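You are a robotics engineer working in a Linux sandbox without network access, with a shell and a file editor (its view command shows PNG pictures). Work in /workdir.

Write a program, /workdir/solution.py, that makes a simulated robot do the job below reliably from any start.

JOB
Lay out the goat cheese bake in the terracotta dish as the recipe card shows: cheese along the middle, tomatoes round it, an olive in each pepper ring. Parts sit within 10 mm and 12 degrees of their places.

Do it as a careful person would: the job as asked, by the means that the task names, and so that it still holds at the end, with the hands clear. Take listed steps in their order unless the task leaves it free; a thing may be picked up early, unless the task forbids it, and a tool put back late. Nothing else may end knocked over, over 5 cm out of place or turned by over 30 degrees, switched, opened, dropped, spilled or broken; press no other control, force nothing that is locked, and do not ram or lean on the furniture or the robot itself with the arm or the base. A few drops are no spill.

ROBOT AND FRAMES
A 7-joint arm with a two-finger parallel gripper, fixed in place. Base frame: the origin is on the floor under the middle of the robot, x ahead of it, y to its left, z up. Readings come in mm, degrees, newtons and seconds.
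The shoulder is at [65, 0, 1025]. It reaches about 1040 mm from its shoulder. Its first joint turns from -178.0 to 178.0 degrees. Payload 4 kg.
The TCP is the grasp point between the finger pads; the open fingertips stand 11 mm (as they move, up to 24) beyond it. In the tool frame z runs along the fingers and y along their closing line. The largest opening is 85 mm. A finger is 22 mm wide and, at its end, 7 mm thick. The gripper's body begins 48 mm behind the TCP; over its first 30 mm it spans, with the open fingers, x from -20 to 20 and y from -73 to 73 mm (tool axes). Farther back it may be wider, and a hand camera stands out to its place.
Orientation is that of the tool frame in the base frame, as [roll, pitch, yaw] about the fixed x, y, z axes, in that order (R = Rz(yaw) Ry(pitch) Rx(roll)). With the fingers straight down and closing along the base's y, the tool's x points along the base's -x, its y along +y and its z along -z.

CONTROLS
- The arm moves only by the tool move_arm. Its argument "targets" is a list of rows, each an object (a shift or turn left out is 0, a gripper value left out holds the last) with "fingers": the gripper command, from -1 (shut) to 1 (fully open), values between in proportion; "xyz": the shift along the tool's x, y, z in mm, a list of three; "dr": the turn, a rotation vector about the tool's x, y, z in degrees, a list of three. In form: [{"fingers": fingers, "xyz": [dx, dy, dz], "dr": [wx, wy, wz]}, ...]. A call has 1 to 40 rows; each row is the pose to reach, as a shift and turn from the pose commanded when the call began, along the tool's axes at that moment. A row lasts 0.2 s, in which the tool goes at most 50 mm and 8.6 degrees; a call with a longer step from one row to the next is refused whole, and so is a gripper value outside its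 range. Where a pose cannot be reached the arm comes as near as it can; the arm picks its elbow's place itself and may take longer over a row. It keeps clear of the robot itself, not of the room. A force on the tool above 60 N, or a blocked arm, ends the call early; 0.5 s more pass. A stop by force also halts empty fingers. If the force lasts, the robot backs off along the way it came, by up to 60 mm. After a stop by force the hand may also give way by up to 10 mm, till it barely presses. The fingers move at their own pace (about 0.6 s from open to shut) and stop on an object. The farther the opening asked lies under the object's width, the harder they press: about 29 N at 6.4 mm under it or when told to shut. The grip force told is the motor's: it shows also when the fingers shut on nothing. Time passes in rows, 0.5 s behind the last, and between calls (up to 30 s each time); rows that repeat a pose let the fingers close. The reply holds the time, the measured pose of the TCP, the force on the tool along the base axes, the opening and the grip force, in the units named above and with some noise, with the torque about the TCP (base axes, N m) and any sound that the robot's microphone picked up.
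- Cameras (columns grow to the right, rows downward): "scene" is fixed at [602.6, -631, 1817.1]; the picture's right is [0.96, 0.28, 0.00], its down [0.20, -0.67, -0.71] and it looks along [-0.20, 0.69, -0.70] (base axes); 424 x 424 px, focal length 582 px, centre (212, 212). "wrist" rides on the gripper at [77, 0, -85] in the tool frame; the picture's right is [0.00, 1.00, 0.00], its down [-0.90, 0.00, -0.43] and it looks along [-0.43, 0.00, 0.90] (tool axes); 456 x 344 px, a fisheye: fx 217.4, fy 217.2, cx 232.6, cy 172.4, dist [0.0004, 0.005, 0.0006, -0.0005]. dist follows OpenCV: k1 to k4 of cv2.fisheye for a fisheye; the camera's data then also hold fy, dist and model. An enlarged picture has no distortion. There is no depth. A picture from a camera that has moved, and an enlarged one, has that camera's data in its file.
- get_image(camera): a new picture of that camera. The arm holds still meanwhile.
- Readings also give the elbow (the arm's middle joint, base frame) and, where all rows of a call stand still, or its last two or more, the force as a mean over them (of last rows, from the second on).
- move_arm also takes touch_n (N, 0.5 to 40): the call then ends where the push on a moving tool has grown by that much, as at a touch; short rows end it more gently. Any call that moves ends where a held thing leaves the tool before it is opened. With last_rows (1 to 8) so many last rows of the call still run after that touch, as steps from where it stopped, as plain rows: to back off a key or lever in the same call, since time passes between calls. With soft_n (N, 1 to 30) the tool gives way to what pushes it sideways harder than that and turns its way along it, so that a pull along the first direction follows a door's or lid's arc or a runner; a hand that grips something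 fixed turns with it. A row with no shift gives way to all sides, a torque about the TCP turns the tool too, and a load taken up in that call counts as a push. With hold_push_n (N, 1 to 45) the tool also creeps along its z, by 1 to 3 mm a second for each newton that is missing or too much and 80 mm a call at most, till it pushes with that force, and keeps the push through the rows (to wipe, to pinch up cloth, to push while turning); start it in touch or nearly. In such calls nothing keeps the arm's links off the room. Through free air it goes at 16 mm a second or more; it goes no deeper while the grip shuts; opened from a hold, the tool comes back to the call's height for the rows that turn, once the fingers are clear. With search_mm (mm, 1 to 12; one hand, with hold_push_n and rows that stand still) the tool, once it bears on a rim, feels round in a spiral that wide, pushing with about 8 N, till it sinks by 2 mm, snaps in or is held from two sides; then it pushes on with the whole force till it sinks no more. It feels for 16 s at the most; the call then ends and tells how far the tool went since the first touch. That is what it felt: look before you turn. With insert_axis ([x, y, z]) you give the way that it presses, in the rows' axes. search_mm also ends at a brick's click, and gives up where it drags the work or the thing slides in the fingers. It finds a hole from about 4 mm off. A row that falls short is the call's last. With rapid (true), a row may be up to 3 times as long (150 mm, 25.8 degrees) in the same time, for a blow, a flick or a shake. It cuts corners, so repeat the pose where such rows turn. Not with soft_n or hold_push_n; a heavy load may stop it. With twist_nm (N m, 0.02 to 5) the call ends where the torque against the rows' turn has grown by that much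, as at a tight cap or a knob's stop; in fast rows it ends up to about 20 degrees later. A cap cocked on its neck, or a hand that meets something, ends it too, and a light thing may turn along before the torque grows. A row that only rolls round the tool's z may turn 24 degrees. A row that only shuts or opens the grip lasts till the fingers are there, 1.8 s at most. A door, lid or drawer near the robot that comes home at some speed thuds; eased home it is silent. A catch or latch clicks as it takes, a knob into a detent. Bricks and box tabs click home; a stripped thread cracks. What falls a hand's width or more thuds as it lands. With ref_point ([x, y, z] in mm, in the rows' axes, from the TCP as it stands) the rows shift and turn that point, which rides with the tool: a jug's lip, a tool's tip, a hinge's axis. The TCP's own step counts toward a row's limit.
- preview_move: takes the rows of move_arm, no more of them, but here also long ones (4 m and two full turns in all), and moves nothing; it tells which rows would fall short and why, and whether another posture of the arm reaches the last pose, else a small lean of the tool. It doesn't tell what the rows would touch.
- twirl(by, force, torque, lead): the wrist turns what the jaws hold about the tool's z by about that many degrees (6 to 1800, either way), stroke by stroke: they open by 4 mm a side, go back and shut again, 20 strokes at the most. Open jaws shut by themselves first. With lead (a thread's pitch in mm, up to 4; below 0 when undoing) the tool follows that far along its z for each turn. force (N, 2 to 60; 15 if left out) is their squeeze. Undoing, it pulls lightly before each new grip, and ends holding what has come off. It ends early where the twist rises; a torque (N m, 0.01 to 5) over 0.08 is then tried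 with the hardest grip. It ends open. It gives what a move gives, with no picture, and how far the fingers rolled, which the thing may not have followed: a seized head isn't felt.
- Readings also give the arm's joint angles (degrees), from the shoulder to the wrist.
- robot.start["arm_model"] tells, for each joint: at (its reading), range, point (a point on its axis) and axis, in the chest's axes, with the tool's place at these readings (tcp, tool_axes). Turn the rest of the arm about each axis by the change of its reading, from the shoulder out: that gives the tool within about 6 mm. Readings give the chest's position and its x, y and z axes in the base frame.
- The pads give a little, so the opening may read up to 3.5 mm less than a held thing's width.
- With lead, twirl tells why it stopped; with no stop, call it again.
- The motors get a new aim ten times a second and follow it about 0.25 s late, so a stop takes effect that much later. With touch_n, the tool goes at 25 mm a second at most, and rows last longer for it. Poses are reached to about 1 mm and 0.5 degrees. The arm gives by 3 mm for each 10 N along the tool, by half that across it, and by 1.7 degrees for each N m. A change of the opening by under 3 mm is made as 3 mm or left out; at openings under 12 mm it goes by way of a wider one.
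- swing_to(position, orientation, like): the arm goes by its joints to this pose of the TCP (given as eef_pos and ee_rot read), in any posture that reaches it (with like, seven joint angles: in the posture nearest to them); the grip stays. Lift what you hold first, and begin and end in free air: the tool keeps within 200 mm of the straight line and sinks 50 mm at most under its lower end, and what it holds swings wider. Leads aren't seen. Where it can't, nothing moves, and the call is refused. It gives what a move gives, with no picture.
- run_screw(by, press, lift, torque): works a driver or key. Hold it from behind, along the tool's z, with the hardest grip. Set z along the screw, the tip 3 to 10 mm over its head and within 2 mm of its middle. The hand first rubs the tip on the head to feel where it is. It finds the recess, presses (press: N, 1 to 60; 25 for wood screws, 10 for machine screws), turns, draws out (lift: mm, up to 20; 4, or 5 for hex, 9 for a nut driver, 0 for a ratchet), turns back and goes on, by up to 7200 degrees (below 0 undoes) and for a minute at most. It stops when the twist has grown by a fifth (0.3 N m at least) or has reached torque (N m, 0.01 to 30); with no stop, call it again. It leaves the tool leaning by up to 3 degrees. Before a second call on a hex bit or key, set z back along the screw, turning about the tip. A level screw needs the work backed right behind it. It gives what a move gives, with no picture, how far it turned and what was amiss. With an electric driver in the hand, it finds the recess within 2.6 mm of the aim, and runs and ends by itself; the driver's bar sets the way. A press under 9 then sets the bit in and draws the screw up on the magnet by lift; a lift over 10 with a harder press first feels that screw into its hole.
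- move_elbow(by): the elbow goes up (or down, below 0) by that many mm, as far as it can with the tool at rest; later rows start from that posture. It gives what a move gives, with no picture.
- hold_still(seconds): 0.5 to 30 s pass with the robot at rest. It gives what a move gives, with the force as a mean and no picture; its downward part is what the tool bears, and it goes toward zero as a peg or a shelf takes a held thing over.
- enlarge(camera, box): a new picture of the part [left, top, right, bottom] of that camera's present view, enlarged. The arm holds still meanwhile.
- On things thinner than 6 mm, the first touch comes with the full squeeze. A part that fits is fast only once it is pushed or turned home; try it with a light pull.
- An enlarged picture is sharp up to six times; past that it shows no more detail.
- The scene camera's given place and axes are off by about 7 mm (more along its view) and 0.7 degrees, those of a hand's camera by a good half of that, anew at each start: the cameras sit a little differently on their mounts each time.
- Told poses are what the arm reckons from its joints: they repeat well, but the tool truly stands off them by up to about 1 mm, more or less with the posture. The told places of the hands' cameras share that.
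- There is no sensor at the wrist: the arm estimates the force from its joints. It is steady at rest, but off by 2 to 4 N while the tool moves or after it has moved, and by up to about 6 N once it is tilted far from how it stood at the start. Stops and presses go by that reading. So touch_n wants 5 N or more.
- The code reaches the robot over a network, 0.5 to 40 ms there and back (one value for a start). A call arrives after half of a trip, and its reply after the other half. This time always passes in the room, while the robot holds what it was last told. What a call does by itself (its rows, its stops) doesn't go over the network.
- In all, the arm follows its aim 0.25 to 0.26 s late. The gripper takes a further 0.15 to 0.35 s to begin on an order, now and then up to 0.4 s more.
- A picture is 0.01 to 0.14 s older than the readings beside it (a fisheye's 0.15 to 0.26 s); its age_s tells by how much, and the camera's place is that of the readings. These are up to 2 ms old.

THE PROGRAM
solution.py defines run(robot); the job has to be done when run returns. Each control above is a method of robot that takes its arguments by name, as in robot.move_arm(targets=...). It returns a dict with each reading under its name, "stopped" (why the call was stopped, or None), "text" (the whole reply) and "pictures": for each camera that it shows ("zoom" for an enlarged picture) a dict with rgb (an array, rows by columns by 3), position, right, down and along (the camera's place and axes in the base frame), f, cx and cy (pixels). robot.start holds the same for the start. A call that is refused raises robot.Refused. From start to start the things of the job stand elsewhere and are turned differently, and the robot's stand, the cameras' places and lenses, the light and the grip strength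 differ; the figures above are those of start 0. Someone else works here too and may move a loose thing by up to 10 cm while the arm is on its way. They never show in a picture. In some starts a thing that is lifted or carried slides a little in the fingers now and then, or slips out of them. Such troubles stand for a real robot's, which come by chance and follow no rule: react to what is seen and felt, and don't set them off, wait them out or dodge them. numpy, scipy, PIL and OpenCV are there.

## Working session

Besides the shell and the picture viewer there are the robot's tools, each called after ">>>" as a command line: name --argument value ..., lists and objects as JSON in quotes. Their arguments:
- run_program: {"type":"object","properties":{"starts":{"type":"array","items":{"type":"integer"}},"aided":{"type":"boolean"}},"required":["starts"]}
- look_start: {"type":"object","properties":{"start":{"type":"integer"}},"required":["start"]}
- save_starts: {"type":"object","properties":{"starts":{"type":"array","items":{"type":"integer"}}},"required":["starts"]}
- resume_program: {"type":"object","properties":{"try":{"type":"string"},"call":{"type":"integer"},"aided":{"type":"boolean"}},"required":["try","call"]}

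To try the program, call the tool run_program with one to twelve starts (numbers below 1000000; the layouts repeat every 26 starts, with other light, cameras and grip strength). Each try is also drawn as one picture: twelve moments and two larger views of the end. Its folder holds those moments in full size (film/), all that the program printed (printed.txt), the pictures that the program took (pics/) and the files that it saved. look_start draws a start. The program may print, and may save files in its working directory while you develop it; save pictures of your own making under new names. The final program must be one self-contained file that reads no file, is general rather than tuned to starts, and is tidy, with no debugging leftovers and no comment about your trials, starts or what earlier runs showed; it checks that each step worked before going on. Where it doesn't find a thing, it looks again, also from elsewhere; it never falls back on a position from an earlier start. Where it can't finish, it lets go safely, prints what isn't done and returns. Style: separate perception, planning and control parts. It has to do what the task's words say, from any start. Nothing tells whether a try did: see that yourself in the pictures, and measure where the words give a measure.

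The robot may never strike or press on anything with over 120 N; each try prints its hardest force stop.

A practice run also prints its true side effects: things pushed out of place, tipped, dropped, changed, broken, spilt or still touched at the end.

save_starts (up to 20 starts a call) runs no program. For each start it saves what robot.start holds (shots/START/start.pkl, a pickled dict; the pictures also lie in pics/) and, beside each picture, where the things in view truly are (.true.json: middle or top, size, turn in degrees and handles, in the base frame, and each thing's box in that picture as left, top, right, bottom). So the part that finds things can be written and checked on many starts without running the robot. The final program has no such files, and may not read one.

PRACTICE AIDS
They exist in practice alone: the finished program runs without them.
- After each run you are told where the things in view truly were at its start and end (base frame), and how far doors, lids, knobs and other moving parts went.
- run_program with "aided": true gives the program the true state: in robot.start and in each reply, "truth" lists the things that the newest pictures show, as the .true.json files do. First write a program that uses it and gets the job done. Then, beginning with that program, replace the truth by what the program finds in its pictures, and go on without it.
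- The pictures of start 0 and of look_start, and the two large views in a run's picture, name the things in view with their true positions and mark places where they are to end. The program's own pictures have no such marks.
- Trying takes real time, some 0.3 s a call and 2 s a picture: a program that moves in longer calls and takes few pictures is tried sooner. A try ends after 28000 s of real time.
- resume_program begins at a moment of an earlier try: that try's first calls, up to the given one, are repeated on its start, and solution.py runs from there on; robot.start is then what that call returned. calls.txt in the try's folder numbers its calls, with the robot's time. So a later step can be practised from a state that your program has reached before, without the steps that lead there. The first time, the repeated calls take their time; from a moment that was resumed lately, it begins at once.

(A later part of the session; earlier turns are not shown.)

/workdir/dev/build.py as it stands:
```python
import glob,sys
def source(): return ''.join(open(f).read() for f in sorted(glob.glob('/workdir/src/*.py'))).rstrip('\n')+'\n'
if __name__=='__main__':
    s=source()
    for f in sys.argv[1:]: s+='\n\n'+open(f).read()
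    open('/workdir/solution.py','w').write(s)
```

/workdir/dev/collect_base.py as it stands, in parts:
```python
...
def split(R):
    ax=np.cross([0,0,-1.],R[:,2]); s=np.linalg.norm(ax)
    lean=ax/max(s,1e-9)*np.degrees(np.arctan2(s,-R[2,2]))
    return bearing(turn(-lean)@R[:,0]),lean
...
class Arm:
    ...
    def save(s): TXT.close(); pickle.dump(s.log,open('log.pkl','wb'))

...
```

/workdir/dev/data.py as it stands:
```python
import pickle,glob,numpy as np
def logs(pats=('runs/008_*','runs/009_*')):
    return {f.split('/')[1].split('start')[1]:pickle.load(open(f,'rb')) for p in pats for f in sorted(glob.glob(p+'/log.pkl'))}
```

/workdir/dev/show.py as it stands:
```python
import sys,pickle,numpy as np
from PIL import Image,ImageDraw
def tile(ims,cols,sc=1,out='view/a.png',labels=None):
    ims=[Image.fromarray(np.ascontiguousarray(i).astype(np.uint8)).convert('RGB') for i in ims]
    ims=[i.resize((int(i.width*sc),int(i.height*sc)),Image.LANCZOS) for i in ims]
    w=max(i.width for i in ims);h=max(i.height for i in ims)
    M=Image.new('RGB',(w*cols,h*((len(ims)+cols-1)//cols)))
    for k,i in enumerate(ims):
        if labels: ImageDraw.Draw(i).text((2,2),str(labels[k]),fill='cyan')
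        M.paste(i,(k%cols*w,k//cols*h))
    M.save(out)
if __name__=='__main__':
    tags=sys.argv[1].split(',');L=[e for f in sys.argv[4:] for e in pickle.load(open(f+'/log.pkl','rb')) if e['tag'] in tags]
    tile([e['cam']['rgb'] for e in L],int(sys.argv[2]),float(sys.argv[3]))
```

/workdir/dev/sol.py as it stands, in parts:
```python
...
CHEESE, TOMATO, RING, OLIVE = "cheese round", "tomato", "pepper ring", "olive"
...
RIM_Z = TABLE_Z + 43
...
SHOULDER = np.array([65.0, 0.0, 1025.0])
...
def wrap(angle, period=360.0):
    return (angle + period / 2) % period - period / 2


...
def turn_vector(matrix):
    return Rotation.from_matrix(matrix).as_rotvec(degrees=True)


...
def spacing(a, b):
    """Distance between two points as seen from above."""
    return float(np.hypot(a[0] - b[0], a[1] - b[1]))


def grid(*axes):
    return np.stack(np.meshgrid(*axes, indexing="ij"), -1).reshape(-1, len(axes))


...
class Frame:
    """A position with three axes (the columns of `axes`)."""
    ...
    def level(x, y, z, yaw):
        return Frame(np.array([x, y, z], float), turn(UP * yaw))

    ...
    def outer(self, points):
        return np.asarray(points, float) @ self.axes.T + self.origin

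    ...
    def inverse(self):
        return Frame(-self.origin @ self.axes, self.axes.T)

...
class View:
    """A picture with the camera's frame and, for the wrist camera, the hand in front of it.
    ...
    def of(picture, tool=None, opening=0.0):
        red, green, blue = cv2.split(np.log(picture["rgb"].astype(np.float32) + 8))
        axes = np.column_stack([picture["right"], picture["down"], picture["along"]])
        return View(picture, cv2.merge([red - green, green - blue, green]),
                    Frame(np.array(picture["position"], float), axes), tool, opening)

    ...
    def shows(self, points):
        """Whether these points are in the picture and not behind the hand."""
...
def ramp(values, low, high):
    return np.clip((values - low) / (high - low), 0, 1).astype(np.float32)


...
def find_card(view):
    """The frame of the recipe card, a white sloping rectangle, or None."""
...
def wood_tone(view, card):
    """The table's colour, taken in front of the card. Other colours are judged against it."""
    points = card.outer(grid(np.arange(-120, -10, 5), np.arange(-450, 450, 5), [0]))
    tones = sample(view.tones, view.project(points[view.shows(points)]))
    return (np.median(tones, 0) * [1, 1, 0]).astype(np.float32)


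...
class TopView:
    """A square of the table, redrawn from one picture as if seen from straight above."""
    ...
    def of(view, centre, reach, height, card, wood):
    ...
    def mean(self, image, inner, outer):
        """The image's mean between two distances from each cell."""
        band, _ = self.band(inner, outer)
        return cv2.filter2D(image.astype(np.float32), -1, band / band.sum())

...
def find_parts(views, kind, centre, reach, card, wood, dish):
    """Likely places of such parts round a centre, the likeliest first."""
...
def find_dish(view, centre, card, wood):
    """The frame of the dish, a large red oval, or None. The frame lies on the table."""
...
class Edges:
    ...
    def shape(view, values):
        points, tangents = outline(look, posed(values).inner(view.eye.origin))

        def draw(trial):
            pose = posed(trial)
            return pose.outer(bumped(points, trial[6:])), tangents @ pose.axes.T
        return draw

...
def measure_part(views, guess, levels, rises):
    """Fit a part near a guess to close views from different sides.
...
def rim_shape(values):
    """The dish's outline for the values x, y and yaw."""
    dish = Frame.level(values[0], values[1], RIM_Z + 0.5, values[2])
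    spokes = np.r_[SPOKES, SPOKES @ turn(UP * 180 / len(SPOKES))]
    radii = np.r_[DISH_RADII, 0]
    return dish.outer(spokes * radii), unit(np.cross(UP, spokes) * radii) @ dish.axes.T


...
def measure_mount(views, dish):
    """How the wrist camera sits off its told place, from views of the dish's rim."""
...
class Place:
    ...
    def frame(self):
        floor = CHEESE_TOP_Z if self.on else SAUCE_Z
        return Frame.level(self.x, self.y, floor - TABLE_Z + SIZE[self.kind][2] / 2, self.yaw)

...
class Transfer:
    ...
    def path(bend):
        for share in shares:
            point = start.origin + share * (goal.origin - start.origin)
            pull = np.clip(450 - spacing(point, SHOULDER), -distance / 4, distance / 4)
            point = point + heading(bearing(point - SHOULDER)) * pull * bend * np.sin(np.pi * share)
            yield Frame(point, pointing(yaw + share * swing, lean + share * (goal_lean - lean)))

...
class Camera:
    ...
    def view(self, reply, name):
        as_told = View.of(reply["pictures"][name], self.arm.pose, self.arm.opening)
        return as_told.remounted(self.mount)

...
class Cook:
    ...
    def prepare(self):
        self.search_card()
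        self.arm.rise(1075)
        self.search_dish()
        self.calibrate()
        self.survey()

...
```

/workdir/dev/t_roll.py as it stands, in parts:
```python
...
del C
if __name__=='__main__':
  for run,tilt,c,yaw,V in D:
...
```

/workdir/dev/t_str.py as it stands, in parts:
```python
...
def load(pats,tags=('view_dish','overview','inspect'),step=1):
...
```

View /workdir/runs/073_start67/film.png

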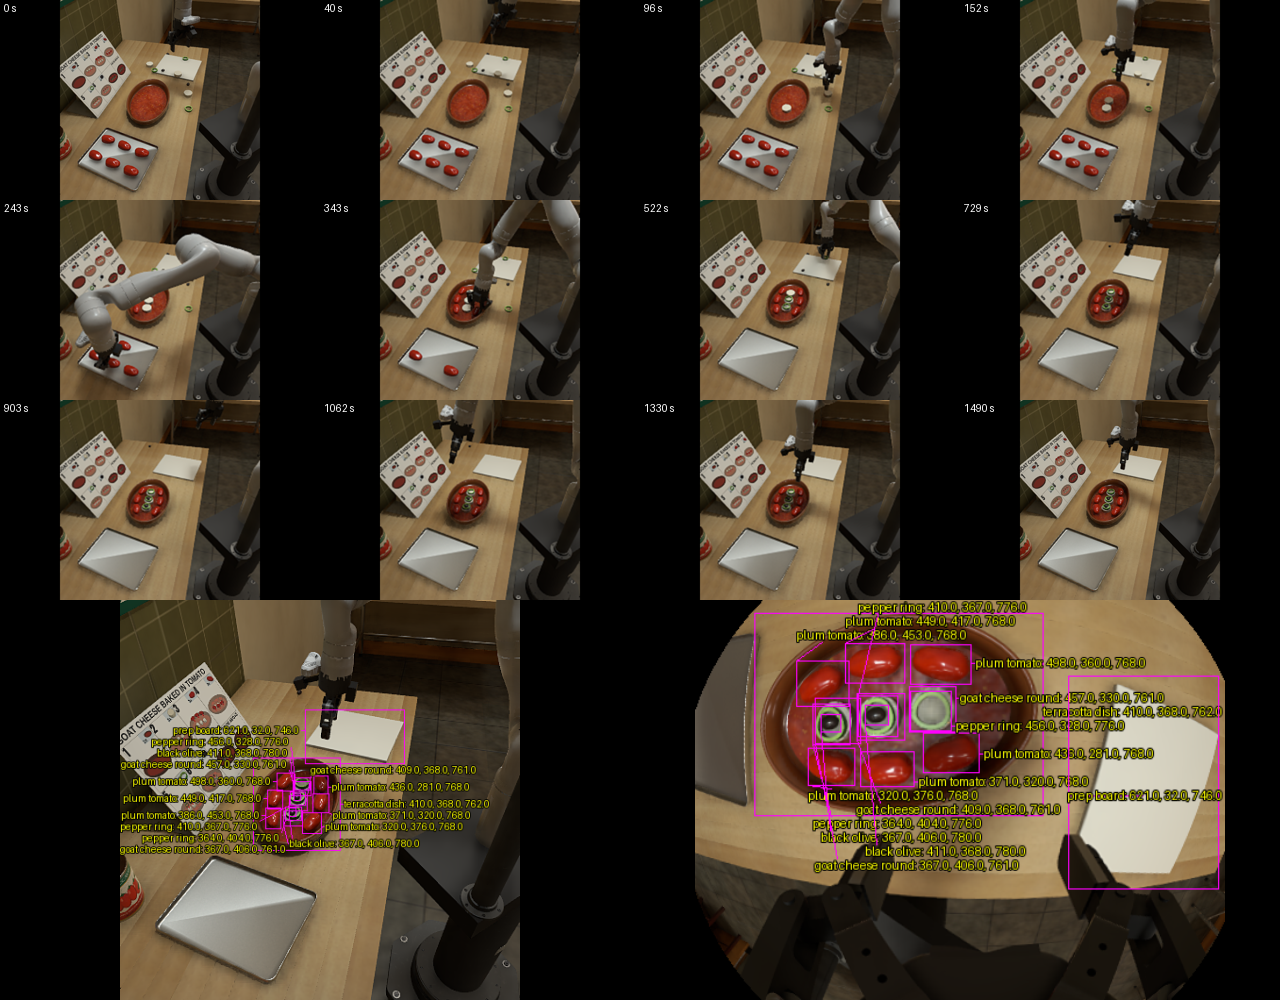

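View /workdir/runs/073_start71/film.png

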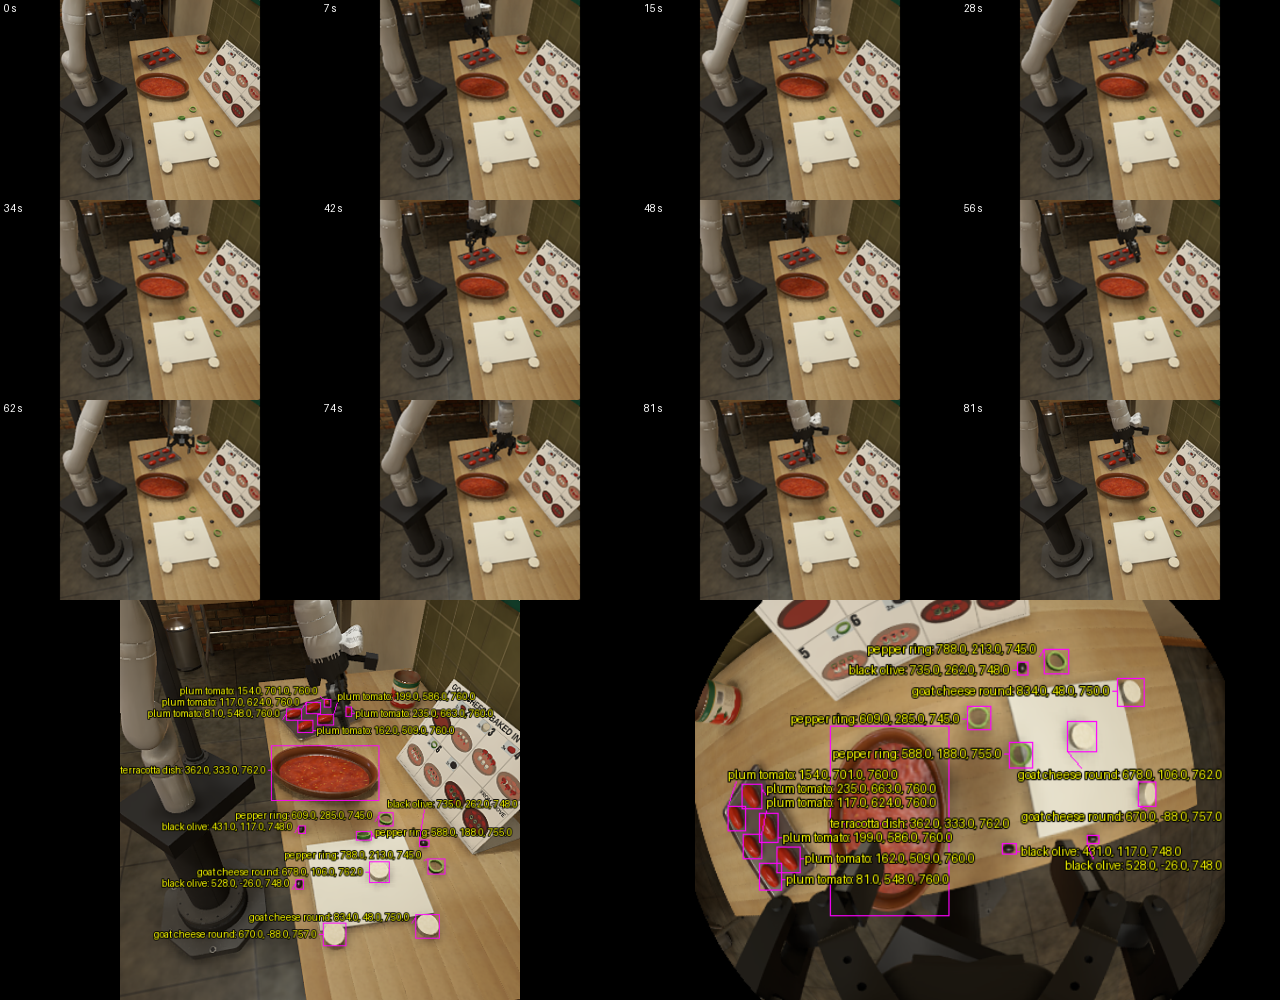

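```bash
cd /workdir; ls runs/073_start71/pics | head -60; cat dev/pic.py; cat dev/S.py; cat dev/shim.py
```

```text
000_scene.json
000_scene.png
000_wrist.json
000_wrist.png
005_wrist.json
005_wrist.png
009_zoom.json
009_zoom.png
011_zoom.json
011_zoom.png
014_zoom.json
014_zoom.png
016_zoom.json
016_zoom.png
019_zoom.json
019_zoom.png
023_wrist.json
023_wrist.png
025_zoom.json
025_zoom.png
028_zoom.json
028_zoom.png
030_zoom.json
030_zoom.png
033_zoom.json
033_zoom.png
035_zoom.json
035_zoom.png
039_wrist.json
039_wrist.png
042_zoom.json
042_zoom.png
044_zoom.json
044_zoom.png
047_zoom.json
047_zoom.png
049_zoom.json
049_zoom.png
052_zoom.json
052_zoom.png
056_wrist.json
056_wrist.png
import sys,pickle,numpy as np,cv2
sys.path.insert(0,'/workdir/dev')
from PIL import Image
d=sys.argv[1];L=pickle.load(open(f'/workdir/runs/{d}/log.pkl','rb'))
cols=int(sys.argv[2]);S=int(sys.argv[3]);idx=[]
for a in sys.argv[4:]:
    idx+= [int(a)] if a.isdigit() else [i for i,e in enumerate(L) if e['tag']==a]
rows=(len(idx)+cols-1)//cols
W=np.zeros((rows*S,cols*S,3),np.uint8)
for k,i in enumerate(idx):
    im=L[i]['cam']['rgb'];s=S/max(im.shape[:2]);im=cv2.resize(im,None,fx=s,fy=s,interpolation=cv2.INTER_AREA if s<1 else cv2.INTER_CUBIC)[:S,:S].copy()
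    cv2.putText(im,f"{i} {L[i]['tag']}",(3,14),0,.45,(255,255,0),1)
    W[k//cols*S:k//cols*S+im.shape[0],k%cols*S:k%cols*S+im.shape[1]]=im
Image.fromarray(W).save('/workdir/view/a.png')
import sys;sys.path.insert(0,'/workdir/dev')
import build,types,pickle,time
if open('/workdir/dev/sol.py').read()!=build.source(): open('/workdir/dev/sol.py','w').write(build.source())
from sol import *
import sol
from data import logs
from show import tile
KIND={'goat cheese round':CHEESE,'plum tomato':TOMATO,'pepper ring':RING,'black olive':OLIVE}
def view(e):
    return View.of(e['cam'],Frame(np.array(e['p'],float),Rotation.from_euler('xyz',e['rot'],degrees=True).as_matrix()),e['op'])
def cardof(L):
    c=L[0]['card'];return Frame.level(c[0],c[1],743,np.degrees(c[2]))
def mount(x): return Frame(np.array(x[:3]),turn(x[3:6]))
np.set_printoptions(linewidth=200,suppress=True)
# ---- development logging (not part of the final program) ----
import pickle as _pickle, time as _time, traceback as _tb
_LOG=[];_TXT=open('trace.txt','w');_STATE={}
_KIND={'goat cheese round':CHEESE,'plum tomato':TOMATO,'pepper ring':RING,'black olive':OLIVE}
def _say(*a): print('%6.1f'%_STATE.get('clock',0),*a,file=_TXT,flush=True)
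def _vs(part):
    T=[t for t in _STATE.get('truth') or [] if _KIND.get(t['name'])==part.kind]
    s='%s %s yaw %.0f tilt %.0f sc %.2f'%(part.kind[:6],part.centre.round(1),part.frame.yaw,part.frame.tilt,part.score)
    if T:
        t=min(T,key=lambda t:np.linalg.norm(part.centre-t['centre']))
        s+=' | err %s dyaw %.0f truetilt %.0f'%((part.centre-t['centre']).round(1),0 if part.kind in ROUND else wrap(part.frame.yaw-t['yaw'],360 if part.kind==TOMATO else 180),t['tilt'])
    return s
def _held(r):
    if r['gripper_force']<1 or not r.get('truth'): return ''
    tool=Frame(np.array(r['eef_pos'],float),Rotation.from_euler('xyz',r['ee_rot'],degrees=True).as_matrix())
    t=min(r['truth'],key=lambda t:np.linalg.norm(tool.inner(t['centre'])-[0,0,15]))
    return 'HELD %s yaw %.0f tilt %.0f'%(tool.inner(t['centre']).round(1),wrap(t['yaw']-tool.yaw),t['tilt'])
class _Robot:
    def __init__(s,r): s._r=r;s.start=r.start;s.Refused=r.Refused;s.n=0
    def __getattr__(s,name):
        f=getattr(s._r,name)
        def call(**kw):
            s.n+=1;r=f(**kw);_STATE['clock']=r.get('clock',_STATE.get('clock',0))
            if r.get('truth'): _STATE['truth']=r['truth']
            if name in('get_image','enlarge'):
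                who=[fr.name for fr in _tb.extract_stack() if fr.name in vars(Cook)]
                _LOG.append(dict(n=s.n,tag=who[-1],who=who,cam=list(r['pictures'].values())[-1] if name=='get_image' else r['pictures']['zoom'],truth=r.get('truth'),p=_STATE['cook'].arm.reading['eef_pos'],rot=_STATE['cook'].arm.reading['ee_rot'],op=_STATE['cook'].arm.reading['opening'],box=kw.get('box'),mount=_STATE['cook'].camera.mount.origin.tolist()+turn_vector(_STATE['cook'].camera.mount.axes).tolist()))
                _say('  #%d pic'%s.n,len(_LOG)-1,who[-1])
            else:
                snd=[l for l in r['text'].split('\n') if 'sound' in l.lower() or 'thud' in l.lower()]
                _say('  #%d'%s.n,name,len(kw.get('targets',[])),'T' if 'touch_n' in kw else '',r['eef_pos'],'F',r['contact_force'],'op %.1f/%.1f'%(r['opening'],_STATE['cook'].arm.aimed_opening),'g',r['gripper_force'],'j7',','.join('%d'%r['joint angles'][k] for k in (0,1,2,6)),(r['stopped'] or '')[:60],*snd,_held(r))
            return r
        return call
def _wrap(name,show):
    f=globals()[name]
    def g(*a,**k):
        r=f(*a,**k);_say(name,show(r,*a));return r
    globals()[name]=g
def _idx(views): return [next((i for i in range(len(_LOG)-1,-1,-1) if _LOG[i]['cam'] is v.picture),None) for v in views]
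_FITS=[]
def _fit(name):
    def show(r,views,guess,*_):
        _FITS.append((name,_idx(views),guess.kind,guess.frame.origin,guess.frame.axes,r.frame.origin,r.frame.axes,r.score));return _vs(r)
    _wrap(name,show)
_fit('measure_part');_fit('recheck_part')
def _dish(d):
    T=[t for t in _STATE.get('truth') or [] if 'dish' in t['name']]
    return '%s %.1f'%(d.origin[:2].round(1),d.yaw)+(' | err %s %.1f'%((d.origin-T[0]['centre'])[:2].round(1),wrap(d.yaw-T[0]['yaw'],180)) if T else '')
_wrap('measure_dish',lambda r,*a:_dish(r[0])+' sup %.2f'%r[1])
_wrap('measure_mount',lambda r,*a:'%s %s '%(r[0].origin.round(1),turn_vector(r[0].axes).round(2))+_dish(r[1])+' sup %.2f'%r[2])
_wrap('find_parts',lambda r,v,k,*a:k+' '+' '.join('(%d,%d)%.2f'%(*p.centre[:2],p.score) for p in r))
_PLANS=[]
def _fr(f): return None if f is None else (f.origin,f.axes)
def _plan(r,part,goals,ar):
    pp=lambda p:(p.kind,_fr(p.frame),p.score)
    _PLANS.append(dict(t=_STATE['clock'],part=pp(part),goals=[(_fr(g),c) for g,c in goals],card=_fr(ar.card),dish=_fr(ar.dish),board=_fr(ar.board),placed=[pp(p) for p in ar.placed],loose=[pp(p) for p in ar.loose],shunned=[_fr(p) for p in ar.shunned]))
    if r.cost==np.inf: return 'NONE'
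    return 'w %.1f open %.1f cost %.1f/%.1f pick tilt %.0f tw %.0f put tilt %.0f tw %.0f room %.1f %.1f nb %d%s'%(r.grip.width,r.opening,r.grip.cost,r.cost,r.pick.tilt,twist(r.pick),r.put.tilt,twist(r.put),ar.room(r.pick.outer(hand_points(r.opening))),ar.room(r.put.outer(hand_points(r.grip.width+RELEASE_GAP))),len(ar.loose),' NUDGE'*int(r.is_nudge))
_pt=plan_transfer;_pd=plan_detour
def plan_transfer(*a,**k):
    r=_pt(*a,**k)
    if not _STATE.get('detour'): _say('plan_transfer',_plan(r,a[0],*a[2:]))
    return r
def plan_detour(part,spots,goals,ar):
    _STATE['detour']=1;r=_pd(part,spots,goals,ar);_STATE['detour']=0;_say('plan_detour',len(spots),_plan(r,part,goals,ar));return r
_init=Cook.__init__
def _i(s,r): _STATE['cook']=s;_init(s,r)
Cook.__init__=_i
_fill=Cook.fill;_SNAP={}
def _snap(c):
    pp=lambda p:(p.kind,_fr(p.frame),p.score)
    return dict(card=_fr(c.card),dish=_fr(c.dish),board=_fr(c.board),wood=c.wood,loose={k:[pp(p) for p in v] for k,v in c.loose.items()},placed={c.places.index(k):pp(p) for k,p in c.placed.items()},vacated=[pp(p) for p in c.vacated],mount=_fr(c.camera.mount),tries=list(c.tries.values()))
def _restore(c,d):
    fr=lambda f:f and Frame(*f);pp=lambda p:Part(p[0],fr(p[1]),p[2])
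    c.card,c.dish,c.board,c.wood=fr(d['card']),fr(d['dish']),fr(d['board']),d['wood'];c.camera.mount=fr(d['mount'])
    c.loose={k:[pp(p) for p in v] for k,v in d['loose'].items()};c.placed={c.places[k]:pp(p) for k,p in d['placed'].items()};c.vacated=[pp(p) for p in d['vacated']]
def _resume(folder,call):
    def prepare(c): _restore(c,_pickle.load(open('/workdir/runs/%s/snap.pkl'%folder,'rb'))[call])
    Cook.prepare=prepare;_STATE['resume']=1
def _f(s,place):
    _say('==== FILL',place,'after call',s.robot.n);_SNAP[s.robot.n]=_snap(s)
    try: _fill(s,place)
    except Trouble as t: _say('TROUBLE',t);raise
    _say('RESULT',place,np.round(place.error(s.placed[place].frame),1) if place in s.placed else None)
Cook.fill=_f
_run=run
def run(robot):
    np.set_printoptions(suppress=True);t0=_time.process_time()
    rb=_Robot(robot)
    if _STATE.get('resume'): rb.start=robot.get_image(camera='wrist')|robot.hold_still(seconds=.5)|{'pictures':robot.get_image(camera='wrist')['pictures']}
    try: _run(rb)
    finally:
        if _STATE.get('truth'):
            T=_STATE['truth']+robot.get_image(camera='scene')['truth'];T=list({(t['name'],*t['centre']):t for t in T}.values());d=[t for t in T if 'dish' in t['name']][-1];c=_STATE['cook']
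            D=Frame.level(*d['centre'][:2],TABLE_Z,c.dish.yaw+wrap(d['yaw']-c.dish.yaw,180));out=[];worst=[0,0]
            for pl in recipe():
                g=D@pl.frame;t=min((t for t in T if _KIND.get(t['name'])==pl.kind),key=lambda t:spacing(t['centre'],g.origin));e=np.linalg.norm(g.origin-t['centre']);a=t['tilt'] if pl.kind in ROUND else abs(wrap(t['yaw']-g.yaw,180))
                worst=[max(worst[0],e),max(worst[1],a)];out.append('%s%.0f/%.0f%s'%(pl.kind[0],e,a,'r%d'%t['tilt'] if t['tilt']>6 else ''))
            _say('END worst %.1f %.1f :'%tuple(worst),*out)
        _say('cpu',_time.process_time()-t0);c=_STATE['cook']
        _pickle.dump(_SNAP,open('snap.pkl','wb'));_pickle.dump(_LOG,open('log.pkl','wb'));_pickle.dump(dict(fits=_FITS,plans=_PLANS,card=c.card and (c.card.origin,c.card.axes),wood=c.wood),open('fits.pkl','wb'))
```

```bash
cd /workdir && cat runs/073_start71/pics/009_zoom.json; echo; sed -n 1,25p runs/073_start71/calls.txt | cut -c1-220; python3 - <<'E'
import sys;sys.path.insert(0,'/workdir/dev')
from PIL import Image
import numpy as np,cv2
d='/workdir/runs/073_start71/pics/'
n=['005_wrist','009_zoom','011_zoom','014_zoom','016_zoom','019_zoom']
W=np.zeros((1000,1500,3),np.uint8)
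for k,a in enumerate(n):
    im=np.array(Image.open(d+a+'.png').convert('RGB'));print(im.shape);s=500/max(im.shape[:2]);im=cv2.resize(im,None,fx=s,fy=s)[:500,:500]
    W[k//3*500:k//3*500+im.shape[0],k%3*500:k%3*500+im.shape[1]]=im
Image.fromarray(W).save('/workdir/view/a.png')
E
```

```text
{"position": [468.6, 345.0, 1082.0], "right": [-0.8605, -0.5096, 0.0001], "down": [-0.4596, 0.7763, 0.4315], "along": [-0.2199, 0.3713, -0.9021], "f": 173.8, "cx": 83.0, "cy": 372.6, "age_s": 0.209}
1 2.4 s move_arm
2 6.9 s move_arm
3 9.8 s move_arm
4 9.8 s get_image
5 14.7 s move_arm
6 16.1 s move_elbow
7 16.1 s enlarge
8 19.0 s move_arm
9 19.1 s enlarge
10 22.0 s move_arm
11 22.0 s enlarge
12 24.9 s move_arm
13 24.9 s enlarge
14 27.9 s move_arm
15 27.9 s enlarge
16 32.5 s move_arm
17 34.4 s move_arm
18 34.5 s get_image
19 39.3 s move_arm
20 39.3 s enlarge
21 42.2 s move_arm
22 42.3 s enlarge
23 45.2 s move_arm
24 45.2 s enlarge
25 48.1 s move_arm
(344, 456, 3)
(456, 456, 3)
(456, 456, 3)
(456, 456, 3)
(456, 456, 3)
(456, 456, 3)
```

View /workdir/view/a.png

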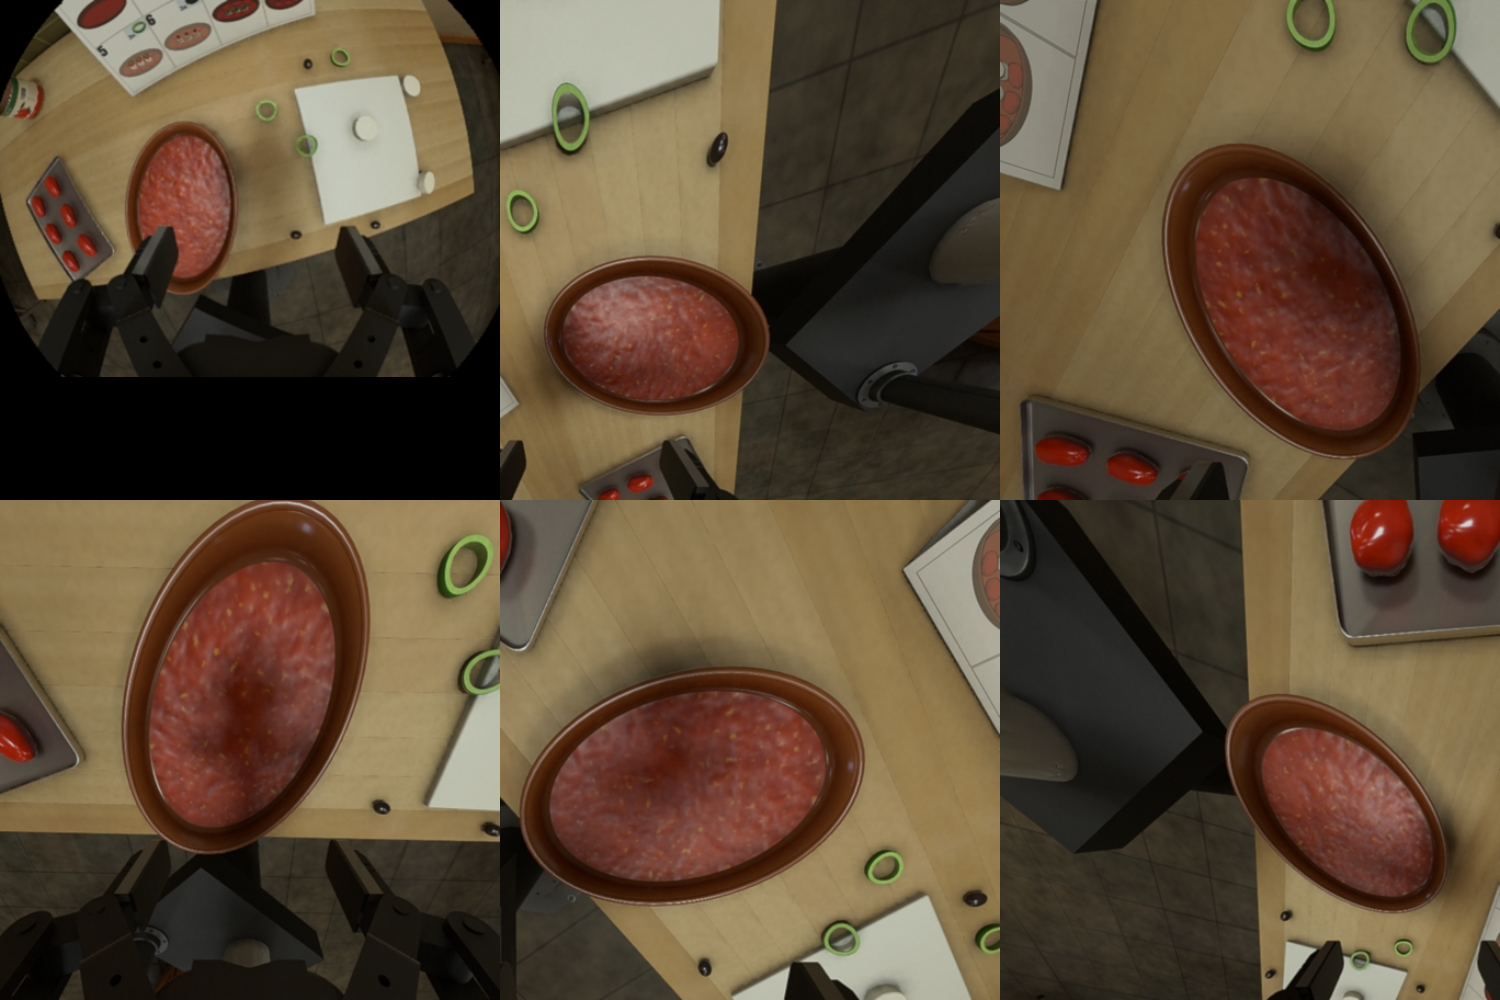

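```bash
cd /workdir && cat > dev/rp.py <<'E'
# replay helpers for unaided runs (pictures with json)
import sys,json,glob;sys.path.insert(0,'/workdir/dev')
from S import *
from PIL import Image
def cam(path):
    c=json.load(open(path+'.json'));c['rgb']=np.array(Image.open(path+'.png').convert('RGB'));return c
def seat_of(d):
    c=cam(d+'/pics/000_wrist');return c
SEAT=Frame(np.array([77,0,-85.]),np.column_stack([[0,1,0],[-0.9021,0,-0.4315],[-0.4315,0,0.9021]]))
def pview(path,op=85.):
    c=cam(path);v=View.of(c)
    if 'scene' in path: return v
    return View.of(c,v.eye@SEAT.inverse(),op)
E
export OMP_NUM_THREADS=1 OPENBLAS_NUM_THREADS=1; python3 - <<'E'
import sys;sys.path.insert(0,'/workdir/dev')
from rp import *
d='/workdir/runs/073_start71/pics/'
card=find_card(pview(d+'000_scene'));print(card.origin,card.yaw)
spot=card.outer([-250,0,0])
for ov,zs in (('005',['009','011','014','016','019']),('023',['025','028','030','033','035'])):
    v=pview(d+ov+'_wrist');wood=wood_tone(v,card)
    dish=find_dish(v,spot,card,wood);print('rough',dish.origin,dish.yaw,'true 362 333 21')
    views=[pview(d+z+'_zoom') for z in zs]
    m,dd,s=measure_mount(views,dish);print(m.origin.round(1),turn_vector(m.axes).round(2),dd.origin.round(1),dd.yaw,s)
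    m,dd,s=measure_mount(views,Frame.level(362,333,740,21));print(m.origin.round(1),turn_vector(m.axes).round(2),dd.origin.round(1),dd.yaw,s)
    top=TopView.of(v,spot,450,RIM_Z,card,wood)
    mask=top.shown & (top.tones @ [1, -0.5, 0] > 0.16)
    Image.fromarray(np.hstack([(mask*255).astype(np.uint8),(top.shown*255).astype(np.uint8),(255*ramp(top.tones@[1,-.5,0],-.2,.8)).astype(np.uint8)])[::-1]).save('/workdir/view/a.png')
E
```

```text
[671.23900455 458.3384722  743.        ] 53.34353319244433
rough [388.25567627 337.08261108 740.        ] -147.912223815918 true 362 333 21
[-1.6 -0.9 -7.2] [-0.28 -0.43  2.03] [379.2 337.4 740. ] -153.00820938097792 0.18425208226760278
[0.2 1.3 1.8] [ 0.07 -0.29  0.24] [361.5 332.8 740. ] 21.062986571463586 0.577751291821362
rough [387.8117981  336.66094971 740.        ] -148.42231750488284 true 362 333 21
[-1.  -0.9 -6.9] [-0.35 -0.31  1.5 ] [377.9 336.6 740. ] -153.15955272748866 0.20241989998762536
[0.  1.6 1.9] [ 0.11 -0.25  0.21] [361.5 333.1 740. ] 21.117504300058776 0.5953997790148935
```

View /workdir/view/a.png

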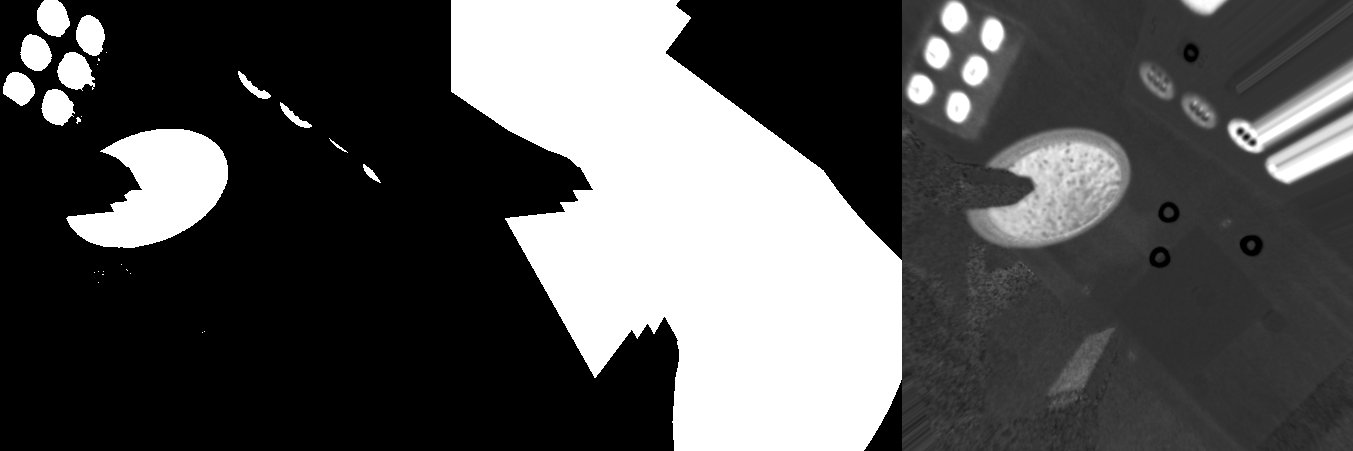

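```bash
cd /workdir && export OMP_NUM_THREADS=1 OPENBLAS_NUM_THREADS=1; cat dev/data.py; python3 - <<'E'
import sys;sys.path.insert(0,'/workdir/dev')
from rp import *
d='/workdir/runs/073_start67/pics/'
fs=sorted(glob.glob(d+'*.json'));print(len(fs))
out=[]
for f in fs:
    c=json.load(open(f));n=int(f.split('/')[-1][:3])
    if c['position'][0]>760 and n>380: out.append((f.split('/')[-1][:-5],c['position']))
for o in out[:24]: print(o)
E
grep -n "" runs/073_start67/calls.txt | sed -n '430,470p' | cut -c1-60 | tr '\n' ';'
```

```text
import pickle,glob,numpy as np
def logs(pats=('runs/008_*','runs/009_*')):
    return {f.split('/')[1].split('start')[1]:pickle.load(open(f,'rb')) for p in pats for f in sorted(glob.glob(p+'/log.pkl'))}
375
('455_wrist', [792.6, 0.8, 930.6])
('456_zoom', [792.6, 0.8, 930.6])
('458_zoom', [793.6, -72.4, 928.7])
('462_zoom', [836.0, -40.5, 920.7])
('478_wrist', [798.0, 6.2, 924.8])
('496_wrist', [929.7, 55.3, 930.3])
('497_zoom', [929.7, 55.3, 930.3])
('499_zoom', [934.4, -17.1, 930.5])
('508_wrist', [915.1, 52.6, 923.9])
('509_zoom', [915.1, 52.6, 923.8])
('511_zoom', [920.3, -20.7, 923.0])
('529_wrist', [929.0, 51.6, 931.1])
('530_zoom', [928.9, 51.7, 931.1])
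('532_zoom', [935.1, -20.7, 929.8])
('566_wrist', [929.7, 50.0, 927.8])
('567_zoom', [929.7, 50.0, 927.8])
('570_zoom', [933.7, -24.0, 929.5])
('593_wrist', [931.0, 58.6, 929.4])
('594_zoom', [931.0, 58.7, 929.4])
('596_zoom', [934.7, -15.7, 929.2])
('627_wrist', [930.0, 50.4, 928.1])
('628_zoom', [930.0, 50.5, 928.2])
('630_zoom', [934.5, -24.8, 929.4])
('653_wrist', [929.8, 56.7, 930.2])
430:430 654.6 s enlarge;431:431 659.4 s move_arm;432:432 659.4 s get_image;433:433 660.5 s move_arm;434:434 665.1 s move_arm;435:435 668.4 s move_arm;436:436 668.4 s get_image;437:437 671.6 s move_arm;438:438 671.6 s get_image;439:439 673.9 s move_arm;440:440 674.0 s get_image;441:441 676.3 s move_arm;442:442 676.3 s get_image;443:443 690.0 s move_arm;444:444 690.0 s enlarge;445:445 690.1 s enlarge;446:446 691.8 s move_arm;447:447 691.8 s enlarge;448:448 697.3 s move_arm;449:449 697.4 s get_image;450:450 697.4 s enlarge;451:451 699.0 s move_arm;452:452 699.0 s enlarge;453:453 701.5 s move_arm;454:454 706.1 s move_arm;455:455 707.2 s move_arm;456:456 707.2 s enlarge;457:457 707.2 s enlarge;458:458 709.0 s move_arm;459:459 709.0 s enlarge;460:460 714.1 s move_arm;461:461 714.1 s get_image;462:462 714.2 s enlarge;463:463 715.7 s move_arm;464:464 715.8 s enlarge;465:465 718.3 s move_arm;466:466 722.9 s move_arm;467:467 726.0 s move_arm;468:468 726.0 s get_image;469:469 728.9 s move_arm;470:470 729.0 s get_image;
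```

```bash
cd /workdir && export OMP_NUM_THREADS=1 OPENBLAS_NUM_THREADS=1; python3 - <<'E'
import sys;sys.path.insert(0,'/workdir/dev')
from rp import *
d='/workdir/runs/073_start67/pics/'
import os
n=['455_wrist','462_zoom','478_wrist','496_wrist','497_zoom','499_zoom']
W=np.zeros((1000,1500,3),np.uint8)
for k,a in enumerate(n):
    im=np.array(Image.open(d+a+'.png').convert('RGB'));s=500/max(im.shape[:2]);im=cv2.resize(im,None,fx=s,fy=s)[:500,:500]
    W[k//3*500:k//3*500+im.shape[0],k%3*500:k%3*500+im.shape[1]]=im
Image.fromarray(W).save('/workdir/view/a.png')
card=find_card(pview(d+'000_scene'));print(card.origin,card.yaw)
v=pview(d+'496_wrist');wood=wood_tone(pview(sorted(glob.glob(d+'*_wrist.json'))[1][:-5]),card)
P=find_parts([v],OLIVE,np.array([900,50,748.]),200,card,wood,Frame.level(410,368,740,-40));print([(p.centre,p.score) for p in P])
p=measure_part([pview(d+'497_zoom'),pview(d+'499_zoom')],P[0],[740],np.arange(-6,10,3));print(p.centre,p.frame.yaw,p.score,spacing(p.centre,SHOULDER))
print([os.path.basename(f)[:-5] for f in sorted(glob.glob(d+'4[2-9]*.json'))])
E
```

```text
[573.22038789 473.37196428 743.        ] 43.05650367143028
[(array([976. ,  52. , 754.6]), np.float64(0.7110855028208075))]
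[978.1065725   50.12316838 748.6       ] 116.8302262151867 0.7470395961890443 914.4812435224165
['420_zoom', '422_zoom', '424_wrist', '425_zoom', '427_zoom', '430_zoom', '437_wrist', '445_zoom', '446_zoom', '448_zoom', '450_wrist', '451_zoom', '453_zoom', '455_wrist', '456_zoom', '458_zoom', '462_zoom', '473_zoom', '474_zoom', '476_zoom', '478_wrist', '482_wrist', '484_wrist', '486_wrist', '488_wrist', '491_zoom', '492_zoom', '494_zoom', '496_wrist', '497_zoom', '499_zoom']
```

View /workdir/view/a.png

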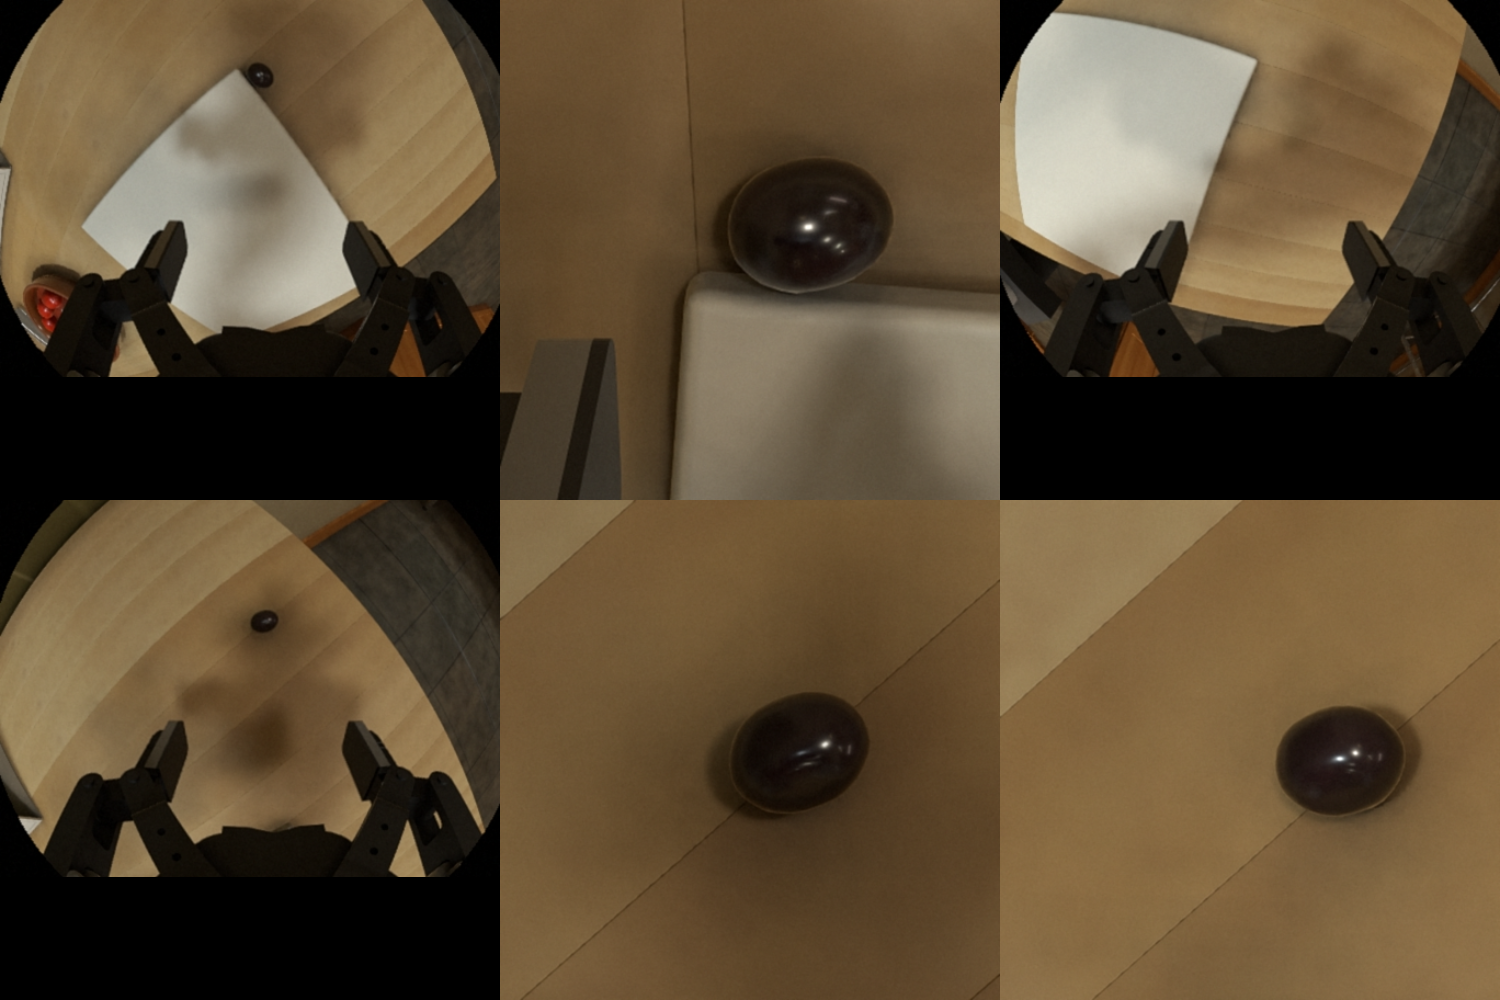

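```bash
cd /workdir && export OMP_NUM_THREADS=1 OPENBLAS_NUM_THREADS=1; ls runs/*/log.pkl | wc -l; nproc; cat > dev/fd.py <<'E'
import sys;sys.path.insert(0,'/workdir/dev')
from rp import *
from multiprocessing import Pool
def match_outline(top,image,distance,inner=14):
    image, points = image[::2, ::2].astype(np.float32), top.points[::2, ::2]
    cells = grid(*[np.arange(-52, 53)] * 2, [0])[:, [1, 0, 2]] * 2 * TopView.CELL
    best=(-1,None)
    for yaw in range(0,180,3):
        outside=distance(Frame.level(0,0,0,yaw),cells).reshape(105,105)
        border=-np.sign(outside)*(np.abs(outside)<inner)
        scores=cv2.filter2D(image,-1,2*border/np.abs(border).sum())
        if scores.max()>best[0]: best=scores.max(),Frame.level(*points.reshape(-1,3)[scores.argmax()],yaw)
    return best
def new(view,centre,card,wood):
    top=TopView.of(view,centre,450,RIM_Z,card,wood)
    red=np.where(top.shown,ramp(top.tones@[1,-.5,0],0.06,0.22),0.5)
    return match_outline(top,red,rim_distance)
def job(f):
    try: L=pickle.load(open(f,'rb'));F=pickle.load(open(f.replace('log','fits'),'rb'))
    except Exception: return []
    if not F.get('card') or F.get('wood') is None: return []
    card=Frame(*F['card']);wood=F['wood'];out=[];n=0
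    for i,e in enumerate(L):
        if e['tag']!='overview' or not e.get('truth'): continue
        n+=1
        if n>2 and 'search_dish' not in e['who'] and i%5: continue
        T=[t for j in range(i,-1,-1) for t in (L[j].get('truth') or []) if 'dish' in t['name']]
        if not T: continue
        t=T[0];v=view(e);spot=card.outer([-250,0,0])
        D=Frame.level(*t['centre'][:2],740,t['yaw']);vis=v.shows(rim_shape([*t['centre'][:2],t['yaw']])[0]).mean()
        o=find_dish(v,spot,card,wood);s,d=new(v,spot,card,wood)
        er=lambda d:(spacing(d.origin,D.origin),abs(wrap(d.yaw-D.yaw,180))) if d else (-1,-1)
        out.append((f.split('/')[-2],i,'search_dish' in e['who'],vis,*er(o),s,*er(d)))
    return out
if __name__=='__main__':
    fs=[f for f in sorted(glob.glob('/workdir/runs/*/log.pkl')) if int(f.split('/')[-2][:3])>=30]
    R=sum(Pool(4).map(job,fs),[]);pickle.dump(R,open('/workdir/dev/fd.pkl','wb'))
    A=np.array([r[2:] for r in R],float);print(len(A))
    for name,m in (('search',A[:,0]==1),('other',A[:,0]==0)):
        a=A[m];o=a[a[:,2]>=0]
        print(name,len(a),'old found',len(o),'err',np.percentile(o[:,2],[50,90,100]).round(1),np.percentile(o[:,3],[50,90,100]).round(1))
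        for lo,hi in ((0,.3),(.3,.4),(.4,.5),(.5,.6),(.6,.7),(.7,2)):
            b=a[(a[:,4]>=lo)&(a[:,4]<hi)]
            if len(b): print('  score',lo,len(b),'vis',b[:,1].mean().round(2),np.percentile(b[:,5],[50,90,100]).round(1),np.percentile(b[:,6],[50,90,100]).round(1))
E
time python3 dev/fd.py
```

```text
99
1
499
search 69 old found 65 err [ 3.8  7.1 25.4] [ 0.4  1.  10.7]
  score 0.6 8 vis 0.84 [2.5 3.6 6.2] [0.5 3.  3. ]
  score 0.7 61 vis 0.99 [ 3.2  6.9 10. ] [1. 2. 3.]
other 430 old found 188 err [ 5.8 18.5 42.3] [ 0.5  2.8 23.8]
  score 0 89 vis 0.19 [ 53.4 437.3 656.6] [11.  61.6 86. ]
  score 0.3 67 vis 0.47 [ 8.1 12.8 21.1] [4. 7. 8.]
  score 0.4 63 vis 0.58 [ 7.2 13.3 14.9] [2. 5. 8.]
  score 0.5 46 vis 0.73 [ 7.2  8.1 15.6] [1. 3. 4.]
  score 0.6 48 vis 0.84 [ 4.  8. 14.] [1. 3. 5.]
  score 0.7 117 vis 0.98 [ 5.   7.5 10.8] [1.  1.4 5. ]
real	2m0.374s
user	3m27.409s
sys	0m25.577s
```

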